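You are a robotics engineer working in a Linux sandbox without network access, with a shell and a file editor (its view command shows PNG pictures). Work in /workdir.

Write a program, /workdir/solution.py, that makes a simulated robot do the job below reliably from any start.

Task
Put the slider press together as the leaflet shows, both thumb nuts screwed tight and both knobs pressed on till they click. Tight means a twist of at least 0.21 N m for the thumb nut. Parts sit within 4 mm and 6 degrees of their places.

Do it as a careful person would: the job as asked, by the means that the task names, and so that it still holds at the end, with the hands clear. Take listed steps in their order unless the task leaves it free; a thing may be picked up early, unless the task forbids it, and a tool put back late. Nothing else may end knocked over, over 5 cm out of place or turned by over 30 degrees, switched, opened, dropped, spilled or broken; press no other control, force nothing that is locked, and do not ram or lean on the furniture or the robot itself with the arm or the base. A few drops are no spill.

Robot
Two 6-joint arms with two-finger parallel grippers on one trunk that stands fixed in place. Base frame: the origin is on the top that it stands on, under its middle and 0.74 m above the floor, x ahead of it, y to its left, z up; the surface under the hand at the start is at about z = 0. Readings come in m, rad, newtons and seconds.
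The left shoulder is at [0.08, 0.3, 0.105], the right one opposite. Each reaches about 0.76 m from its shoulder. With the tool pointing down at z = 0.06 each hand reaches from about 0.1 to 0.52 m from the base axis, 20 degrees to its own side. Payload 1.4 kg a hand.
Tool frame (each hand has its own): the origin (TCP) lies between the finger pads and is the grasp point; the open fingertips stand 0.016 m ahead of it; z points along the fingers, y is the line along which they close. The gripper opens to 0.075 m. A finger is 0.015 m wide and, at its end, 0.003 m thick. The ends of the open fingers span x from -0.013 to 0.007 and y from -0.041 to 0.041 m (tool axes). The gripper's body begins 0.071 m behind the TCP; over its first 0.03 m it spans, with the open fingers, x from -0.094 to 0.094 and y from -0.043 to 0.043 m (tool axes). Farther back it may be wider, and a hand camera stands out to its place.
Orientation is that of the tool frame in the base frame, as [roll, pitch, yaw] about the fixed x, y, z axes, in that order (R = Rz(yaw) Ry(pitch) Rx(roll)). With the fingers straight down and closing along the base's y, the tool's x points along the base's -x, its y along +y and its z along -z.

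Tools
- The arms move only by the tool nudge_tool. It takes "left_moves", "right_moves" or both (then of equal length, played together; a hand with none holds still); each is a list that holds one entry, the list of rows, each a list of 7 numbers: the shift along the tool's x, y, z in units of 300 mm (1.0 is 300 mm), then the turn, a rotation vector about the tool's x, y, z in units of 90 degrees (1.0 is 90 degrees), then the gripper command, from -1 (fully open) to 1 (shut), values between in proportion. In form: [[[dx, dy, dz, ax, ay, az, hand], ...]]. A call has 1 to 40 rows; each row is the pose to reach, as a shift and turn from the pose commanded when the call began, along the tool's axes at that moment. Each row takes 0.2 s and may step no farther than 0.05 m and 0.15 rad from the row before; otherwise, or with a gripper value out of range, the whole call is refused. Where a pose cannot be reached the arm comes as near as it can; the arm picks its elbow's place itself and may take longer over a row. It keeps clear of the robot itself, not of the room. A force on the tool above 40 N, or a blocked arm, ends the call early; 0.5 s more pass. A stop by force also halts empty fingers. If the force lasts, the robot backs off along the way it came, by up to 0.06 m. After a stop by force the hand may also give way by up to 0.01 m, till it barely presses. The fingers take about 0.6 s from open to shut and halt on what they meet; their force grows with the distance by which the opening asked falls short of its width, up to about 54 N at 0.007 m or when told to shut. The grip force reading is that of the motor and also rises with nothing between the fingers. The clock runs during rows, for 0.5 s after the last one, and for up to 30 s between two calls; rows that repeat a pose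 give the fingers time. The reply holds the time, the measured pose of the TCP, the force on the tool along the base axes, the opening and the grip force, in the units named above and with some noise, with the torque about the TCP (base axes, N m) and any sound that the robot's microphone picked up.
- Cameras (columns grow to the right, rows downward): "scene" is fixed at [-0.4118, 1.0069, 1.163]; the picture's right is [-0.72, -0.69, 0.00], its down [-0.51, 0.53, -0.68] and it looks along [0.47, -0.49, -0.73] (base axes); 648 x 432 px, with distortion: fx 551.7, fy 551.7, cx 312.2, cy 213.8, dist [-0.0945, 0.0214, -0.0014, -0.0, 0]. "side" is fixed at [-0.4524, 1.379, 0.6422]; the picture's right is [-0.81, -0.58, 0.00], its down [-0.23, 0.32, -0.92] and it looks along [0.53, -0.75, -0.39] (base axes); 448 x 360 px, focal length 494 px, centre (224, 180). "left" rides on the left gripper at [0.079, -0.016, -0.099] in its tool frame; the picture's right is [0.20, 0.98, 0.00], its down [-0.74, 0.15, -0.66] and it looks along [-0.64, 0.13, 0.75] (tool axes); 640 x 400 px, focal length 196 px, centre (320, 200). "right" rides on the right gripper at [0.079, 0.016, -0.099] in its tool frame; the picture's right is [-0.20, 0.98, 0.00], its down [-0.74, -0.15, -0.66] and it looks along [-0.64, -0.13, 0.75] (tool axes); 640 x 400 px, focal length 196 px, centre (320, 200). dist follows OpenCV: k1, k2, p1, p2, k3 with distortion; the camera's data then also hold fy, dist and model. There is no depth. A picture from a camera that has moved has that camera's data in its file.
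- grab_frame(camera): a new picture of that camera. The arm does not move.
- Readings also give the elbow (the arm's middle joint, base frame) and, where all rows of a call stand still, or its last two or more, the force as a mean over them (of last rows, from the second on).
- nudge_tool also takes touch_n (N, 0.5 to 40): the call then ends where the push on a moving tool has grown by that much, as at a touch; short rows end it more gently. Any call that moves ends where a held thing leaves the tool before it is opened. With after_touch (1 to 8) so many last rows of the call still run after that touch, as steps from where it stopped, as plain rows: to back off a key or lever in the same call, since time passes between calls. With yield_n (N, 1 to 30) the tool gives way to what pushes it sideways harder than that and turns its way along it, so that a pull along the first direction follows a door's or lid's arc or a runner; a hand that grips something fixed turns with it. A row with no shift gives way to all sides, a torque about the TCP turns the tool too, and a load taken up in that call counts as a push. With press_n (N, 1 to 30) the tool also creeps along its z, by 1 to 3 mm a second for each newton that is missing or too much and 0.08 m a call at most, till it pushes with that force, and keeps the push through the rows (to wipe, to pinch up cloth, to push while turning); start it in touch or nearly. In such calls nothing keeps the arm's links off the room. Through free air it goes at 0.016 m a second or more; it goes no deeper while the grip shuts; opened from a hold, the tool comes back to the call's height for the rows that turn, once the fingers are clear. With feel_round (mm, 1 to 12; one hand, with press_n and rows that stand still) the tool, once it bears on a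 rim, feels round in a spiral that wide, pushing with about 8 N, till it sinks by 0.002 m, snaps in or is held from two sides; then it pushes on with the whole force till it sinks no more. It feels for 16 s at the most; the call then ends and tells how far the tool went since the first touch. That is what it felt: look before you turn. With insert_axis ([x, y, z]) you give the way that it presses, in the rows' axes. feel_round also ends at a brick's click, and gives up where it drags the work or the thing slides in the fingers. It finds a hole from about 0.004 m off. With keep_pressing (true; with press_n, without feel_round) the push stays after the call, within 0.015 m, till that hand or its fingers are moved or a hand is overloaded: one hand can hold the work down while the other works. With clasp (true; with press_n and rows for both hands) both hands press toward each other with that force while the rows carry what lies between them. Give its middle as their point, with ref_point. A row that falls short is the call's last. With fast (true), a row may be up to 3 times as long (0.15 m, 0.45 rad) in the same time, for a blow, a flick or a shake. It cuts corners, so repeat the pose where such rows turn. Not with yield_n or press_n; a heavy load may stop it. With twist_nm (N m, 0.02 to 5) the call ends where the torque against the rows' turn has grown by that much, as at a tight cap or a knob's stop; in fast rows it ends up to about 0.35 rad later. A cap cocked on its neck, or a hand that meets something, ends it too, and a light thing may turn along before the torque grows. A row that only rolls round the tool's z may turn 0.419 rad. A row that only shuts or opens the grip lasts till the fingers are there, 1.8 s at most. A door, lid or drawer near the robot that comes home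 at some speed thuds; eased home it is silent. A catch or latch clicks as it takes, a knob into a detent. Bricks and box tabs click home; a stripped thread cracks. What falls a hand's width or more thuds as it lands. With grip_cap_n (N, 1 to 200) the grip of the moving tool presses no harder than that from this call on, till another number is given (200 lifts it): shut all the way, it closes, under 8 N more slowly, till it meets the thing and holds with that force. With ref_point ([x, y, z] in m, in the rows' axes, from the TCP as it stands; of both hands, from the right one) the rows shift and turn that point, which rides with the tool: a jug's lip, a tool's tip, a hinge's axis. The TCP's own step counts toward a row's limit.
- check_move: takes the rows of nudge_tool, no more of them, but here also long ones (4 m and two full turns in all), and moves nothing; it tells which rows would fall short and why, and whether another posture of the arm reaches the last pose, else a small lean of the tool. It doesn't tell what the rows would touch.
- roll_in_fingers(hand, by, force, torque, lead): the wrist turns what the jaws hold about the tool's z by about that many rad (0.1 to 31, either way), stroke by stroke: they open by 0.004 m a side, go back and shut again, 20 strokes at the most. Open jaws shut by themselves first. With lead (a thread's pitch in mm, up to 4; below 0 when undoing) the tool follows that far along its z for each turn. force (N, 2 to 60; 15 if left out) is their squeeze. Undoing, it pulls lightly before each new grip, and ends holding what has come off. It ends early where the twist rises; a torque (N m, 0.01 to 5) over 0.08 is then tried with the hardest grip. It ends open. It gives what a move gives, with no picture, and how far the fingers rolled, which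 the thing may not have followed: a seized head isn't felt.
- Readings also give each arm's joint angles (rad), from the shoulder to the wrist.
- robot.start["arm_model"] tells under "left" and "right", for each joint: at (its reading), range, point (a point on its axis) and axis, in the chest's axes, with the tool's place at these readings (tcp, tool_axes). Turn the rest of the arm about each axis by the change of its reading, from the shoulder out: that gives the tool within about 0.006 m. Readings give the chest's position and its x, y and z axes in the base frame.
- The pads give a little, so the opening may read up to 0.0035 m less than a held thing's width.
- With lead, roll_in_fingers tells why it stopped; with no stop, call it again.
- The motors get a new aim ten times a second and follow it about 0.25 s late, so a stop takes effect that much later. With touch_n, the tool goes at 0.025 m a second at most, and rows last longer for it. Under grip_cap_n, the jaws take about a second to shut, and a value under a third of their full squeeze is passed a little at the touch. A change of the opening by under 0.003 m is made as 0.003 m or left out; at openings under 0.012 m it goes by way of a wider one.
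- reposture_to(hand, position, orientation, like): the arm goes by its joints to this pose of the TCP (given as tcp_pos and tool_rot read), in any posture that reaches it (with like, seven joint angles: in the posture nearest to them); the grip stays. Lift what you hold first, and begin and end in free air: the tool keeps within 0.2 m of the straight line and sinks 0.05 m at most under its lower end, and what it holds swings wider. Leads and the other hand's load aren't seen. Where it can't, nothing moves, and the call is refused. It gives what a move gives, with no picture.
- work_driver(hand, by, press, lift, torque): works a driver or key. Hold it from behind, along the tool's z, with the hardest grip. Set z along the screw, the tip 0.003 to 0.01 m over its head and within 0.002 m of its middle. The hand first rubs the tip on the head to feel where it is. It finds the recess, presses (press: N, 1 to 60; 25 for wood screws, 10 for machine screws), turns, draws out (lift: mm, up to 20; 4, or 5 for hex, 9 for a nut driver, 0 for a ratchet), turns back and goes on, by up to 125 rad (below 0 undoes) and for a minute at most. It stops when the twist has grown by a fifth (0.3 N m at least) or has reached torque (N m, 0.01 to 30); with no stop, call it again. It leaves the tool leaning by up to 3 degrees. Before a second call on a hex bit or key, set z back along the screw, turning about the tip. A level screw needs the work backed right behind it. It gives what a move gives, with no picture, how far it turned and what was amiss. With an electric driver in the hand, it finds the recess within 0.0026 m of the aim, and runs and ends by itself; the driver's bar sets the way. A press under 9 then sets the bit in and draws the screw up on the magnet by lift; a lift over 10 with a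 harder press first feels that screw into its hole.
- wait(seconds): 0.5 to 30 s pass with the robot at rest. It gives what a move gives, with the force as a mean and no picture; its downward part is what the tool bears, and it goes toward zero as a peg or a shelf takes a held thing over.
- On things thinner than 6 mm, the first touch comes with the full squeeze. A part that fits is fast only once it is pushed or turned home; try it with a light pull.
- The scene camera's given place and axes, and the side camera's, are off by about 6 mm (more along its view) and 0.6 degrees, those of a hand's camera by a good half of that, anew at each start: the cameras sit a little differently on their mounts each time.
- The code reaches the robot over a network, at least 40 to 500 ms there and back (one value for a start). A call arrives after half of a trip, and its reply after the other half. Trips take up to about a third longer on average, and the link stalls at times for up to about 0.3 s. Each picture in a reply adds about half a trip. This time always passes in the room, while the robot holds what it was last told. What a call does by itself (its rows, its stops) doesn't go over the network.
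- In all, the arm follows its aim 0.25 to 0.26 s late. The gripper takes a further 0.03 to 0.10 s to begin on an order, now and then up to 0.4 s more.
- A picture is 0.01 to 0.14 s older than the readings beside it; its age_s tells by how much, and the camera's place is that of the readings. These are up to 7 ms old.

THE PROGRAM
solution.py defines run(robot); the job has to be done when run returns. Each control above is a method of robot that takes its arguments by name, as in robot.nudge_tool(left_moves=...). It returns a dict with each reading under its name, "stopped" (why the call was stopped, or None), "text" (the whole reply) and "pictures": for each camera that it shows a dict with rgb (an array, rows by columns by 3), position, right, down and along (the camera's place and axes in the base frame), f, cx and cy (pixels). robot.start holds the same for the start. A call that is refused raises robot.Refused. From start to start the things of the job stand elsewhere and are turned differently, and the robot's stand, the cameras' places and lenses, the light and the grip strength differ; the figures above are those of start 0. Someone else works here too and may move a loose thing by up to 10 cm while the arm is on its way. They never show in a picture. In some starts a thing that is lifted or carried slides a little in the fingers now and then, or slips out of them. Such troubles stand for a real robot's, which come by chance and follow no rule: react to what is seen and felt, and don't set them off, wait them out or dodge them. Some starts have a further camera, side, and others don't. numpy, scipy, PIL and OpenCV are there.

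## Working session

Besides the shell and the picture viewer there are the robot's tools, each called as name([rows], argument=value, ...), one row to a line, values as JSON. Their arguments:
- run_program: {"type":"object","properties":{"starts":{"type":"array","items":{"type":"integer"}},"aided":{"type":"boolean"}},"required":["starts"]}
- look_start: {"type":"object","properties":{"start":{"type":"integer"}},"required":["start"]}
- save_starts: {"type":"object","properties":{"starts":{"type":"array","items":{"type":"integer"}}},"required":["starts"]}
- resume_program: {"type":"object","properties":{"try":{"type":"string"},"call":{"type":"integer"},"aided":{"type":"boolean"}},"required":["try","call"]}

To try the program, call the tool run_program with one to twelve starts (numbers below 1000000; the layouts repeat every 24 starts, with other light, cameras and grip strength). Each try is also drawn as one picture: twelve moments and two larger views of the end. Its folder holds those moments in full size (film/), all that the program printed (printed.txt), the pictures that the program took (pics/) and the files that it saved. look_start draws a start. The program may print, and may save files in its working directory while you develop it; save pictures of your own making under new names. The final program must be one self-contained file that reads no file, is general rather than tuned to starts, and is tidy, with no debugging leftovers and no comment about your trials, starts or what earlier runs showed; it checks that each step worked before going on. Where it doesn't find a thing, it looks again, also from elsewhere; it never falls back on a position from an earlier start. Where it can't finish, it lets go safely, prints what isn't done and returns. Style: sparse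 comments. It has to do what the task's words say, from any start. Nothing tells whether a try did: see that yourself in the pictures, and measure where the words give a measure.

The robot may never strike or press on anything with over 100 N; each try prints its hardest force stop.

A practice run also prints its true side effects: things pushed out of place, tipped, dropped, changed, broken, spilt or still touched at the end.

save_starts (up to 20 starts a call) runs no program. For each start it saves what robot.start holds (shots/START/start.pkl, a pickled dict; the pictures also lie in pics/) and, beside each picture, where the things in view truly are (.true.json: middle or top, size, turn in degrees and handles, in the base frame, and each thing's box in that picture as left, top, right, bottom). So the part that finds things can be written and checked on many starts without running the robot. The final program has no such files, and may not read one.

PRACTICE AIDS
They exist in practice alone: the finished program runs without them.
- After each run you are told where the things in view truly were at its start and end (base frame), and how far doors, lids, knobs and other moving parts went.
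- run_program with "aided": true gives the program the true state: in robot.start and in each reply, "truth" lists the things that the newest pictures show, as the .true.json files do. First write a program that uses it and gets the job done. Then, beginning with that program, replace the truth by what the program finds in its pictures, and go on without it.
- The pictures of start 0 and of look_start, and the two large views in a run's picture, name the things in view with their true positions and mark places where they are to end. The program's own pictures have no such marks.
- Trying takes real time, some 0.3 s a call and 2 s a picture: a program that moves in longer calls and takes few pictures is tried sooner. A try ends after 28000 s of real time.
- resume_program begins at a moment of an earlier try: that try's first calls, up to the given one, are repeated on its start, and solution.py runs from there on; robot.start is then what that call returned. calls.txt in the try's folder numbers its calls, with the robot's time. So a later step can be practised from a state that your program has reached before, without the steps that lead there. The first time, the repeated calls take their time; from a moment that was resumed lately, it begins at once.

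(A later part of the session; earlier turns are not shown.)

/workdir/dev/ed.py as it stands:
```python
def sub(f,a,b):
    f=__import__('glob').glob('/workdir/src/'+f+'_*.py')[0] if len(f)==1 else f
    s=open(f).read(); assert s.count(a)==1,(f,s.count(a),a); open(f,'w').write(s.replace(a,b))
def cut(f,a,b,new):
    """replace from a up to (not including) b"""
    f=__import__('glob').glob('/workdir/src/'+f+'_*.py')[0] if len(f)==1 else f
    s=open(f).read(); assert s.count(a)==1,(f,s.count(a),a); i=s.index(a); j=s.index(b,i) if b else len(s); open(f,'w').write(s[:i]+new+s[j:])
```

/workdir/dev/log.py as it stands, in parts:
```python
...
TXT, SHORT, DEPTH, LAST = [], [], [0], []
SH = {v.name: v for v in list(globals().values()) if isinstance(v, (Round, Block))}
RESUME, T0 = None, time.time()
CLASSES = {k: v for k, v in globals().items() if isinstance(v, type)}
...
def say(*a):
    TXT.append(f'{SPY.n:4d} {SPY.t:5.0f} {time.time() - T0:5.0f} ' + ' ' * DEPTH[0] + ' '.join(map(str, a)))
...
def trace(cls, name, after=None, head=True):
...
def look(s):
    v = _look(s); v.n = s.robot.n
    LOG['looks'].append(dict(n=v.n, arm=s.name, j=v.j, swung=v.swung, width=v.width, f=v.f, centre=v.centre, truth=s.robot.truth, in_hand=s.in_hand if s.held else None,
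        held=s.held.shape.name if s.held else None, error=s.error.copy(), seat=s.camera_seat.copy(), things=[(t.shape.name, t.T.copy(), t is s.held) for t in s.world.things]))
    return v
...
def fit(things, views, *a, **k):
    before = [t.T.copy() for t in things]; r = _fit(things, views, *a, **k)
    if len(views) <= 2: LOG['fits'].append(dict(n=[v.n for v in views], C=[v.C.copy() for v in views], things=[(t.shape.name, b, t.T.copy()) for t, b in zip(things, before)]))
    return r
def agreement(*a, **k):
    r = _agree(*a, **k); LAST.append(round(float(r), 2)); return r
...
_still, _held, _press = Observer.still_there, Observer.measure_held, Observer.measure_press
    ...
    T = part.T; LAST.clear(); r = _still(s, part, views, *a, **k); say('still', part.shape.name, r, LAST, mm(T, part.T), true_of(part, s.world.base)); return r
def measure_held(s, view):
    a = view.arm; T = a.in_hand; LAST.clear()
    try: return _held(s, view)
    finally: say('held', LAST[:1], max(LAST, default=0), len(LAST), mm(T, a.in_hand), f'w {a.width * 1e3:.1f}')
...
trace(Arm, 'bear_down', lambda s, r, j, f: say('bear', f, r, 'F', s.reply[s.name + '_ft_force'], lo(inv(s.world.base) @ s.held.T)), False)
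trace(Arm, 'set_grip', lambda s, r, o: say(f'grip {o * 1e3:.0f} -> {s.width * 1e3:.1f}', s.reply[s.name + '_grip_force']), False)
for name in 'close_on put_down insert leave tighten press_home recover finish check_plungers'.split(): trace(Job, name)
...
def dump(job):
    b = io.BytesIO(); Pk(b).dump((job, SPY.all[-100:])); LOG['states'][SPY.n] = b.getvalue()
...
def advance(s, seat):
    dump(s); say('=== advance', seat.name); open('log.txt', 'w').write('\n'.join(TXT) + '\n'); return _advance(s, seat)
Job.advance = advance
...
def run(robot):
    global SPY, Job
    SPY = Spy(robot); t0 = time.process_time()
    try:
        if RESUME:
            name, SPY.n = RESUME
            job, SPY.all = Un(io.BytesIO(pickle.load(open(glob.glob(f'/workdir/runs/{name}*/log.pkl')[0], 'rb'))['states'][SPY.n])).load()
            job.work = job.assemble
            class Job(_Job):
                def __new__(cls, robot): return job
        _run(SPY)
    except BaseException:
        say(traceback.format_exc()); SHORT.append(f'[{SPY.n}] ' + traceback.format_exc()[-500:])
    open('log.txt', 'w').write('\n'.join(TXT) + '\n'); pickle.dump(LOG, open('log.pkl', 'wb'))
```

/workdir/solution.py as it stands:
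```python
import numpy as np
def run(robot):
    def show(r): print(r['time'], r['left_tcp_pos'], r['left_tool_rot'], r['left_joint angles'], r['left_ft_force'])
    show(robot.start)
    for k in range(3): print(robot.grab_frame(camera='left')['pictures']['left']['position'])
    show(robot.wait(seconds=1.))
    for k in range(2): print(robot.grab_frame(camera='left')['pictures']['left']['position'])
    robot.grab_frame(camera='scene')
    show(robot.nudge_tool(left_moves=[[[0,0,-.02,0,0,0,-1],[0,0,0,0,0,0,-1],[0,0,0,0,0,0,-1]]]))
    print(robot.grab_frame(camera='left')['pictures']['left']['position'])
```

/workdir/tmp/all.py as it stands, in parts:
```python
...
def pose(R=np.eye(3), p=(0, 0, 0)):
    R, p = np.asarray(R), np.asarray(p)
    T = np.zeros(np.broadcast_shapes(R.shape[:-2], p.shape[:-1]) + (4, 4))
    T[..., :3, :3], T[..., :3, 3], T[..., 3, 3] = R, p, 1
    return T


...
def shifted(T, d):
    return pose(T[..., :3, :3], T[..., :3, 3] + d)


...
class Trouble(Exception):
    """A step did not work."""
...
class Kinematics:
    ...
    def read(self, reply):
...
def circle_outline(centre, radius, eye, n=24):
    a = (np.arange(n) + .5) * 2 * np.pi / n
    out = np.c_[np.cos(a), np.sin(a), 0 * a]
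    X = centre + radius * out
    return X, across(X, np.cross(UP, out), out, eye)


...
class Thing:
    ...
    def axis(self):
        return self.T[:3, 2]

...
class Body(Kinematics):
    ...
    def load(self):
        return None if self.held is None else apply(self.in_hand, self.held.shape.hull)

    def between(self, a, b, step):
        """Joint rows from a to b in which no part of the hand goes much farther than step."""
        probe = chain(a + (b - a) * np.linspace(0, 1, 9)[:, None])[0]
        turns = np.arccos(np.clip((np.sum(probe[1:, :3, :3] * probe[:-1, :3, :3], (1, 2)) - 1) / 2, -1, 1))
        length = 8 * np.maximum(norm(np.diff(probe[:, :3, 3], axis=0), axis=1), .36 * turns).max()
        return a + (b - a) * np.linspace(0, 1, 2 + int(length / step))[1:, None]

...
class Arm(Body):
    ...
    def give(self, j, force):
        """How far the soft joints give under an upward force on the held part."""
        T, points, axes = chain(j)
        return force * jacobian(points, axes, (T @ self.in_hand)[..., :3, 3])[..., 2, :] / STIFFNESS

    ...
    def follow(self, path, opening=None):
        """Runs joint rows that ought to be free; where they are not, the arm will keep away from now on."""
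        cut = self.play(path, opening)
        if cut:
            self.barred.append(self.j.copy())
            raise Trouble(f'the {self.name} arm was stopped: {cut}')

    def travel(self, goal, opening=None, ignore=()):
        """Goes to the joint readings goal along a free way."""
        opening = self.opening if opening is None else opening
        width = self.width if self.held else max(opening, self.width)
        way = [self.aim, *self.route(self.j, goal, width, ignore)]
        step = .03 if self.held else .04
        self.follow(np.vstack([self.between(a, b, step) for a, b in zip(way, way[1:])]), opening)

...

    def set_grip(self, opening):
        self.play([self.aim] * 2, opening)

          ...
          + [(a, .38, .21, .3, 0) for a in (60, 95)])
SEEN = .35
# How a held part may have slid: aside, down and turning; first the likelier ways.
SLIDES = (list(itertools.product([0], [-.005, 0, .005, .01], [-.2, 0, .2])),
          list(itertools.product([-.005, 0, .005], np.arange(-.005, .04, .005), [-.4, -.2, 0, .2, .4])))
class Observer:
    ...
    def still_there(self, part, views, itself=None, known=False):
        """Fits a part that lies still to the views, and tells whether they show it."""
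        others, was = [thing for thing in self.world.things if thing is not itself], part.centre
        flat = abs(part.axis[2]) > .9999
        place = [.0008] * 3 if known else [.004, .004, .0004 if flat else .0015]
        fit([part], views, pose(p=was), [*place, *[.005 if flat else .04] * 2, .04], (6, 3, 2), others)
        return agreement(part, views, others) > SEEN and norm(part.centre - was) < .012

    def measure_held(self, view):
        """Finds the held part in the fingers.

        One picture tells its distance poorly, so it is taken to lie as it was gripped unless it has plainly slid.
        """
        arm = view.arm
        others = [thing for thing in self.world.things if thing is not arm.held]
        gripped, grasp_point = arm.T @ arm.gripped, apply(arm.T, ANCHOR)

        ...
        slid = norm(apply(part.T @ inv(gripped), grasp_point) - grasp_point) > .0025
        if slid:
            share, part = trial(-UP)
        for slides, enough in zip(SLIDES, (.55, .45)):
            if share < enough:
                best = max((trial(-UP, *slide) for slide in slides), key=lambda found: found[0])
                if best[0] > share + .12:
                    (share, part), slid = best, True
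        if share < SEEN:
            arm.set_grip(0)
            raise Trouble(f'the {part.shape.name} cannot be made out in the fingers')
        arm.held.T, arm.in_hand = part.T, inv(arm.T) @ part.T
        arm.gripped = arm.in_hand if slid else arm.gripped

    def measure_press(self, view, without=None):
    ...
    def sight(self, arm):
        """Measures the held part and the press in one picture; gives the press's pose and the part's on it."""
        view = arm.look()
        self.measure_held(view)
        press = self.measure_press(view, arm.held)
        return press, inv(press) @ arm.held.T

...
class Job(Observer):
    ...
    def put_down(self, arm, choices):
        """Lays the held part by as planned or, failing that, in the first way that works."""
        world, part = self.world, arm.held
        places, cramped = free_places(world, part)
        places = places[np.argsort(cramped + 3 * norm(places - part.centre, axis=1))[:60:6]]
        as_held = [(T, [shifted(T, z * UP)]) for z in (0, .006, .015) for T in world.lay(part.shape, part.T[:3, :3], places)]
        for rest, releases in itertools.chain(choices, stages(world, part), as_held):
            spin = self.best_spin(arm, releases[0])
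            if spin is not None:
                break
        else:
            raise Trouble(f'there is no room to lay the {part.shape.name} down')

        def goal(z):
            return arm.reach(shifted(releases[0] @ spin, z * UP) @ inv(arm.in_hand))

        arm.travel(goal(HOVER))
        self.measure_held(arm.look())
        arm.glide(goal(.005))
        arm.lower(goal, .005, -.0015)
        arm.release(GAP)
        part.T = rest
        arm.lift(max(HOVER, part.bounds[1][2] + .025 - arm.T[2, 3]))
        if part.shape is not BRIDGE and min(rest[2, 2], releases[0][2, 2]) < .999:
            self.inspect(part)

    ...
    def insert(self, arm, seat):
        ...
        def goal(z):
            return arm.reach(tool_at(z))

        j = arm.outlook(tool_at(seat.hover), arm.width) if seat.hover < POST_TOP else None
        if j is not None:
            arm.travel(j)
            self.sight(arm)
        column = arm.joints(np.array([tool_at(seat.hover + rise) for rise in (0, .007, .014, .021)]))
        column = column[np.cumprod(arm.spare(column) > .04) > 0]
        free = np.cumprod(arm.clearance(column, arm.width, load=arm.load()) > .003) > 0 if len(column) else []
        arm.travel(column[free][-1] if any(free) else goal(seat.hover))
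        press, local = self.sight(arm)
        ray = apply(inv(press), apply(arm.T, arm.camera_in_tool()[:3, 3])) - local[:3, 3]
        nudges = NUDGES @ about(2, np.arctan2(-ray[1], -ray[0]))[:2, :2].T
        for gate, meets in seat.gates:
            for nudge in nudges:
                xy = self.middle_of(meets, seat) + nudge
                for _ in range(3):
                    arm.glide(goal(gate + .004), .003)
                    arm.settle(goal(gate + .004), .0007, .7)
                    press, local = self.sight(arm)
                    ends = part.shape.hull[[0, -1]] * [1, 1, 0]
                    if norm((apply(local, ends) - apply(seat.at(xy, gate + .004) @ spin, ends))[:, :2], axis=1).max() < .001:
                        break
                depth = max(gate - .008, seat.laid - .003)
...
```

```bash
cd /workdir/dev; grep -h ' held \[' ../runs/027*/log.txt | awk '{print $6}' | sort -n | head -14 | tr '\n' ' '; cat > e.py <<'E'
from ed import *
sub('f','''        """Joint rows from a to b in which no part of the hand goes much farther than step."""''',
'''        """Joint rows from a to b in which neither the elbow nor any part of the hand goes much farther than step."""''')
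sub('f',"        return a + (b - a) * np.linspace(0, 1, 2 + int(length / step))[1:, None]",
"        length = max(length, .6 * np.abs(b - a)[1:3].max())\n        return a + (b - a) * np.linspace(0, 1, 2 + int(length / step))[1:, None]")
cut('m',"        others, was = [thing for thing in self.world.things if thing is not itself], part.centre","    def measure_held",
'''        others = [thing for thing in self.world.things if thing not in (itself, part)]
        flat, was, best = abs(part.axis[2]) > .9999, Thing(part.shape, part.T), 0
        for shift in ASIDE:
            probe = Thing(part.shape, shifted(was.T, shift))
            place = [.0008] * 3 if known and not shift.any() else [.004, .004, .0004 if flat else .0015]
            fit([probe], views, pose(p=probe.centre), [*place, *[.005 if flat else .04] * 2, .04], (6, 3, 2), others)
            share = agreement(probe, views, others) - .06 * shift.any()
            if share > max(best, SEEN) and norm(probe.centre - was.centre) < .012:
                best, part.T = share, probe.T
            if best > .45:
                break
        return best > SEEN

''')
sub('m',"SEEN = .35\n","SEEN = .35\nASIDE = np.vstack([[0, 0, 0], circle_outline(0, .004, UP, 6)[0]])\n")
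sub('m',"    def measure_held(self, view):","    def measure_held(self, view, needed=True):")
sub('m','''        if share < SEEN:
            arm.set_grip(0)
            raise Trouble(f'the {part.shape.name} cannot be made out in the fingers')
        arm.held.T, arm.in_hand = part.T, inv(arm.T) @ part.T
        arm.gripped = arm.in_hand if slid else arm.gripped
''','''        if share > (SEEN if slid else .28):
            arm.held.T, arm.in_hand = part.T, inv(arm.T) @ part.T
            arm.gripped = arm.in_hand if slid else arm.gripped
        else:
            arm.set_grip(0)
            if needed:
                raise Trouble(f'the {part.shape.name} cannot be made out in the fingers')
''')
sub('n',"        arm.travel(goal(HOVER))\n        self.measure_held(arm.look())","        arm.travel(goal(HOVER))\n        self.measure_held(arm.look(), needed=False)")
sub('g',"    def set_grip(self",'''    def ease_down(self):
        """Drops the side load on a held part that has caught on an edge, and shakes it down with a light push."""
        for _ in range(2):
            aim = self.j - self.give(self.j, 3)
            self.follow([aim + .6 * SHAKE * (1 - k / 10) * (-1) ** k for k in range(11)])

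    def set_grip(self''')
sub('n','''                press, local = self.sight(arm)
                if local[2, 3] < gate - .0022:
''','''                press, local = self.sight(arm)
                if gate - .0022 < local[2, 3] < gate:
                    arm.ease_down()
                    press, local = self.sight(arm)
                if local[2, 3] < gate - .0022:
''')
E
python3 e.py; python3 - <<'E'
s=open('log.py').read()
s=s.replace("def measure_held(s, view):","def measure_held(s, view, **k):").replace("return _held(s, view)","return _held(s, view, **k)")
s=s.replace("trace(Arm, 'set_grip'","trace(Arm, 'ease_down')\ntrace(Arm, 'set_grip'")
s=s.replace("    dump(s); say(","    if RESUME and sum('=== advance' in l for l in TXT) >= STOP: raise SystemExit\n    dump(s); say(")
s=s.replace("RESUME, T0 = None, time.time()","RESUME, STOP, T0 = None, 1, time.time()")
s=s.replace("""            name, SPY.n = RESUME
""","""            name, SPY.n = min(RESUME, key=lambda r: abs([c[3]['time'] for c in pickle.load(open(glob.glob(f'/workdir/runs/{r[0]}*/log.pkl')[0], 'rb'))['calls'] if c[0] <= r[1] and 'time' in c[3]][-1] - robot.start['time']))
""")
s=s.replace("        say(traceback.format_exc()); SHORT","        say(traceback.format_exc()); 'SystemExit' in TXT[-1] or SHORT")
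open('log.py','w').write(s)
E
cat build.py; for a in "153 142" "147 111" "144 504" "166 339" "154 256"; do set -- $a; awk -v a=$2 '$1<a && /=== advance/' ../runs/027_start$1/log.txt | tail -1; done; sed -n '135,137p' ../runs/027_start153/calls.txt
```

```text
0 0.4 0.46 0.49 0.51 0.52 0.52 0.54 0.54 0.54 0.55 0.55 0.55 0.55 import glob,sys
src=''.join(open(f).read() for f in sorted(glob.glob('/workdir/src/[a-y]_*.py')))
for f in sys.argv[1:]: src+='\n\n'+open(f).read()
open('/workdir/solution.py','w').write(src); compile(src,'s','exec'); print(len(src.splitlines()),'lines')
 130   222   436 === advance left disc
  98   174   291 === advance right disc
 491   942  1365 === advance left thumb nut
 327   607   867 === advance right thumb nut
 243   474   655 === advance bridge
135 230.7 s nudge_tool
136 232.2 s nudge_tool
137 235.5 s nudge_tool
```

```bash
cd /workdir; echo "RESUME = [('027_start153', 130), ('027_start147', 98), ('027_start144', 491), ('027_start166', 327), ('027_start154', 243)]" > dev/r.py; python3 dev/build.py dev/log.py dev/r.py
```

```text
2337 lines
```

resume_program(try="027_start153", call=130, aided=true)

```text
start 153: the program ran to its end; ended at 300 s after 37 calls; force stops 0; side effects: none; picture: runs/029_start153/film.png
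truly, at the start (base frame, m): press bridge middle [0.156, 0.572, 0.012], turned 177.0 degrees; forming disc middle [0.222, 0.432, 0.006], turned -103.0 degrees; forming ring middle [0.423, 0.788, 0.025], turned 133.0 degrees; plunger middle [0.428, 0.067, 0.061], turned -82.0 degrees; guide bush middle [0.531, 0.53, 0.011], turned 30.0 degrees; forming disc middle [0.528, 0.705, 0.013], turned -83.0 degrees; forming ring middle [0.292, 0.778, 0.029], turned 65.0 degrees; plunger middle [0.263, 0.079, 0.061], turned -19.0 degrees; guide bush middle [0.366, 0.605, 0.019], turned -109.0 degrees; thumb nut middle [0.246, 0.248, 0.008], turned -114.0 degrees; press knob middle [0.338, 0.086, 0.025], turned -13.0 degrees; thumb nut middle [0.239, 0.15, 0.008], turned 82.0 degrees; press knob middle [0.198, 0.055, 0.025], turned 10.0 degrees; blue board middle [0.366, 0.638, 0.004], turned -101.0 degrees; blue board middle [0.329, -0.032, 0.004], turned -88.0 degrees; press base middle [0.358, 0.3, 0.065], turned -90.0 degrees
truly, at the end (base frame, m): press bridge middle [0.156, 0.572, 0.012], turned 177.0 degrees; forming disc middle [0.358, 0.257, 0.031], turned -124.0 degrees; forming ring middle [0.423, 0.788, 0.025], turned 133.0 degrees; plunger middle [0.428, 0.067, 0.061], turned -82.0 degrees; guide bush middle [0.531, 0.53, 0.011], turned 30.0 degrees; forming disc middle [0.358, 0.342, 0.031], turned -111.0 degrees; forming ring middle [0.292, 0.778, 0.029], turned 65.0 degrees; plunger middle [0.263, 0.079, 0.061], turned -19.0 degrees; guide bush middle [0.366, 0.605, 0.019], turned -109.0 degrees; thumb nut middle [0.246, 0.248, 0.008], turned -114.0 degrees; press knob middle [0.338, 0.086, 0.025], turned -13.0 degrees; thumb nut middle [0.239, 0.15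, 0.008], turned 82.0 degrees; press knob middle [0.198, 0.055, 0.025], turned 10.0 degrees; press base middle [0.358, 0.3, 0.065], turned -90.0 degrees; leaflet middle [0.648, 0.33, 0.133], turned -90.0 degrees; blue board middle [0.366, 0.638, 0.004], turned -101.0 degrees

calls 167 t 300 cpu 1 wall 255 134 66
```

```bash
cd /workdir/runs; ls -d 029*; grep 'SIGHT\|insert\|move\|ease\|leave\|Error\|PRINT' 029*/log.txt | cut -c1-5,18-150
```

```text
029_start153
 130 move left disc@[561.5 680.7   5.1]t0 cost 4.4 steep 45 at [ 0.   0.  12.5] open 0.067 cpu 0
 142 insert left left disc
 144  SIGHT [-72.5  29.7 127.5] tilt [1.9 0.2] true-est [-0.7  1.3 -0.5] t1 F [2.0, 3.0, 1.3]
 146  SIGHT [ 0.1 40.9 61.5] tilt [ 0.7 -0.1] true-est [-0.1  0.1 -0.5] t0 F [-4.4, -0.9, -0.3]
 150  SIGHT [-1.  42.2 32.4] tilt [-0.1  0.2] true-est [ 1.  -0.3 -0.4] t1 F [0.3, 0.7, -0.3]
 155  SIGHT [-0.5 41.3 31.8] tilt [-0.  -0.1] true-est [ 0.5 -0.3  0.2] t1 F [-0.9, -0.5, 0.1]
 158  SIGHT [-0.4 42.6 32.7] tilt [-0.1  0. ] true-est [1.4 0.4 0.3] t0 F [-3.2, 0.9, -1.5]
 160  SIGHT [ 1.2 41.7 28.9] tilt [-0.2 -0.1] true-est [0.8 0.3 0.1] t0 F [-3.4, 0.2, 7.3]
 160  ease_down
 163  SIGHT [-1.  42.2 24.4] tilt [-1.1 -0.3] true-est [ 0.1 -0.2  0.6] t0 F [0.9, 0.8, 0.8]
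 164  leave left disc@[356.8 339.1  31. ]t0 left disc
```

resume_program(try="027_start147", call=98, aided=true)

```text
start 147: the program ran to its end; ended at 272 s after 42 calls; force stops 0; side effects: none; picture: runs/030_start147/film.png
truly, at the start (base frame, m): press bridge middle [0.328, 0.487, 0.006], turned 9.0 degrees; forming disc middle [0.506, 0.01, 0.006], turned 50.0 degrees; forming ring middle [0.219, 0.064, 0.021], turned -104.0 degrees; plunger middle [0.453, -0.355, 0.061], turned -4.0 degrees; guide bush middle [0.45, 0.206, 0.019], turned 170.0 degrees; forming disc middle [0.63, 0.307, 0.006], turned 169.0 degrees; forming ring middle [0.266, 0.259, 0.029], turned -68.0 degrees; plunger middle [0.595, -0.39, 0.053], turned 19.0 degrees; guide bush middle [0.469, 0.421, 0.012], turned -171.0 degrees; thumb nut middle [0.182, -0.168, 0.008], turned -52.0 degrees; press knob middle [0.199, -0.382, 0.017], turned 162.0 degrees; thumb nut middle [0.161, -0.029, 0.008], turned -16.0 degrees; press knob middle [0.106, -0.115, 0.017], turned 57.0 degrees; blue board middle [0.388, 0.265, 0.004], turned -90.0 degrees; blue board middle [0.397, -0.369, 0.004], turned -90.0 degrees; press base middle [0.358, -0.05, 0.065], turned -90.0 degrees
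truly, at the end (base frame, m): press bridge middle [0.328, 0.487, 0.006], turned 9.0 degrees; forming disc middle [0.358, -0.008, 0.031], turned 74.0 degrees; forming ring middle [0.219, 0.064, 0.021], turned -104.0 degrees; plunger middle [0.453, -0.355, 0.061], turned -4.0 degrees; guide bush middle [0.45, 0.206, 0.019], turned 170.0 degrees; forming disc middle [0.358, -0.093, 0.031], turned 152.0 degrees; forming ring middle [0.266, 0.259, 0.029], turned -68.0 degrees; plunger middle [0.595, -0.39, 0.053], turned 19.0 degrees; guide bush middle [0.469, 0.421, 0.012], turned -171.0 degrees; thumb nut middle [0.182, -0.168, 0.008], turned -52.0 degrees; press knob middle [0.199, -0.382, 0.017], turned 162.0 degrees; thumb nut middle [0.161, -0.029, 0.008], turned -16.0 degrees; press knob middle [0.106, -0.115, 0.017], turned 57.0 degrees; press base middle [0.358, -0.05, 0.065], turned -90.0 degrees; blue board middle [0.397, -0.369, 0.004], turned -90.0 degrees; leaflet middle [0.664, 0.031, 0.133], turned -90.0 degrees

calls 140 t 272 cpu 2 wall 229 133 66
```

resume_program(try="027_start144", call=491, aided=true)

```text
start 144: the program ran to its end; ended at 1010 s after 30 calls; force stops 0; side effects: none; picture: runs/031_start144/film.png
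truly, at the start (base frame, m): press bridge middle [0.512, 0.677, 0.014], turned 73.0 degrees; forming disc middle [0.241, 0.324, 0.006], turned -114.0 degrees; forming ring middle [0.384, 0.46, 0.029], turned -108.0 degrees; plunger middle [0.178, 0.038, 0.058], turned 89.0 degrees; guide bush middle [0.142, 0.517, 0.011], turned 95.0 degrees; forming ring middle [0.285, 0.783, 0.021], turned -30.0 degrees; plunger middle [0.321, 0.01, 0.061], turned 113.0 degrees; guide bush middle [0.289, 0.446, 0.019], turned 27.0 degrees; thumb nut middle [0.286, -0.232, 0.016], turned 91.0 degrees; press knob middle [0.472, 0.321, 0.017], turned 44.0 degrees; thumb nut middle [0.413, -0.235, 0.016], turned 124.0 degrees; press knob middle [0.122, -0.2, 0.017], turned 108.0 degrees; press base middle [0.358, 0.25, 0.065], turned -90.0 degrees; blue board middle [0.313, -0.108, 0.004], turned -86.0 degrees; leaflet middle [0.658, 0.232, 0.133], turned -86.0 degrees; blue board middle [0.388, 0.565, 0.004], turned -90.0 degrees
truly, at the end (base frame, m): press bridge middle [0.357, 0.25, 0.109], turned -90.0 degrees; forming disc middle [0.358, 0.207, 0.031], turned -105.0 degrees; forming ring middle [0.358, 0.208, 0.04], turned -114.0 degrees; plunger middle [0.357, 0.292, 0.09], turned 174.0 degrees; guide bush middle [0.142, 0.517, 0.011], turned 95.0 degrees; forming ring middle [0.358, 0.292, 0.04], turned -32.0 degrees; plunger middle [0.358, 0.208, 0.09], turned 153.0 degrees; guide bush middle [0.289, 0.446, 0.019], turned 27.0 degrees; thumb nut middle [0.358, 0.143, 0.122], turned 118.0 degrees; press knob middle [0.472, 0.321, 0.017], turned 44.0 degrees; thumb nut middle [0.358, 0.357, 0.13], turned -163.0 degrees; press knob middle [0.122, -0.2, 0.017], turned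 108.0 degrees; press base middle [0.358, 0.25, 0.065], turned -90.0 degrees; blue board middle [0.388, 0.565, 0.004], turned -90.0 degrees; leaflet middle [0.658, 0.232, 0.133], turned -86.0 degrees; ground round panel middle [0.258, -0.92, 0.034], turned -90.0 degrees

calls 521 t 1010 cpu 1 wall 1118 136 68
```

```bash
cd /workdir/runs; grep -h 'SIGHT\|insert\|move\|ease\|leave\|Error\|PRINT' 030*/log.txt 031*/log.txt | cut -c1-5,18-150
```

```text
  98 move left disc@[617.7 313.4   5.6]t0 cost 2.8 steep 38 at [ 0.   0.  10.5] open 0.067 cpu 0
 112 insert left right disc
 114  SIGHT [-42.4  11.5 122.9] tilt [ 0.4 -0.8] true-est [-0.6  0.5  0.1] t1 F [-1.8, 4.9, -2.1]
 116  SIGHT [ -4.4 -39.8  58.6] tilt [ 1.8 -1.3] true-est [ 0.2 -1.  -0.6] t1 F [-0.9, 1.9, 0.9]
 121  SIGHT [  0.4 -42.9  30.7] tilt [-1.7  1. ] true-est [-0.2 -0.2  0.3] t2 F [1.8, -2.3, -0.4]
 126  SIGHT [ -1.2 -41.1  33.5] tilt [ 0.7 -0.7] true-est [ 1.1 -0.8 -1.5] t1 F [0.9, -1.2, -0.3]
 131  SIGHT [  0.9 -43.2  32.6] tilt [-0.8  0.6] true-est [0.1 0.1 0.4] t1 F [-0.2, 0.4, 0.9]
 133  SIGHT [  0.8 -42.6  27.8] tilt [-1.4  1.3] true-est [ 0.3 -0.6  0.2] t1 F [-1.2, 2.5, 1.2]
 133  ease_down
 136  SIGHT [ -1.9 -40.   25.3] tilt [-0.9  0.8] true-est [ 2.  -2.1 -0.3] t0 F [0.4, -1.0, 2.5]
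 137  leave left disc@[348.6 -86.6  32.2]t0 right disc
 491 move left thumb nut@[ 403.2 -240.2   17.1]t0 cost 3.3 steep 45 at [ 0.   0.  10.5] open 0.045 cpu 0
 505 insert left left thumb nut
 507  SIGHT [  0.8 103.9 155.8] tilt [3.4 0.3] true-est [ 1.8  0.  -0.3] t4 F [0.8, -0.9, -1.9]
 512  SIGHT [ -0.2 106.7 133. ] tilt [ 0.6 -0. ] true-est [ 2.1  0.3 -0.5] t0 F [-0.1, 0.2, -1.0]
 514  SIGHT [ -0.  105.9 128.5] tilt [-0.8 -0.2] true-est [ 1.1  0.1 -0. ] t1 F [-4.3, 0.7, 0.9]
 514  ease_down
 517  SIGHT [ -2.1 106.9 122.7] tilt [ 0.2 -0.5] true-est [ 2.   0.1 -0.2] t0 F [1.9, 1.5, 1.9]
 518  leave left thumb nut@[350.7 351.8 133.4]t0 left thumb nut
```

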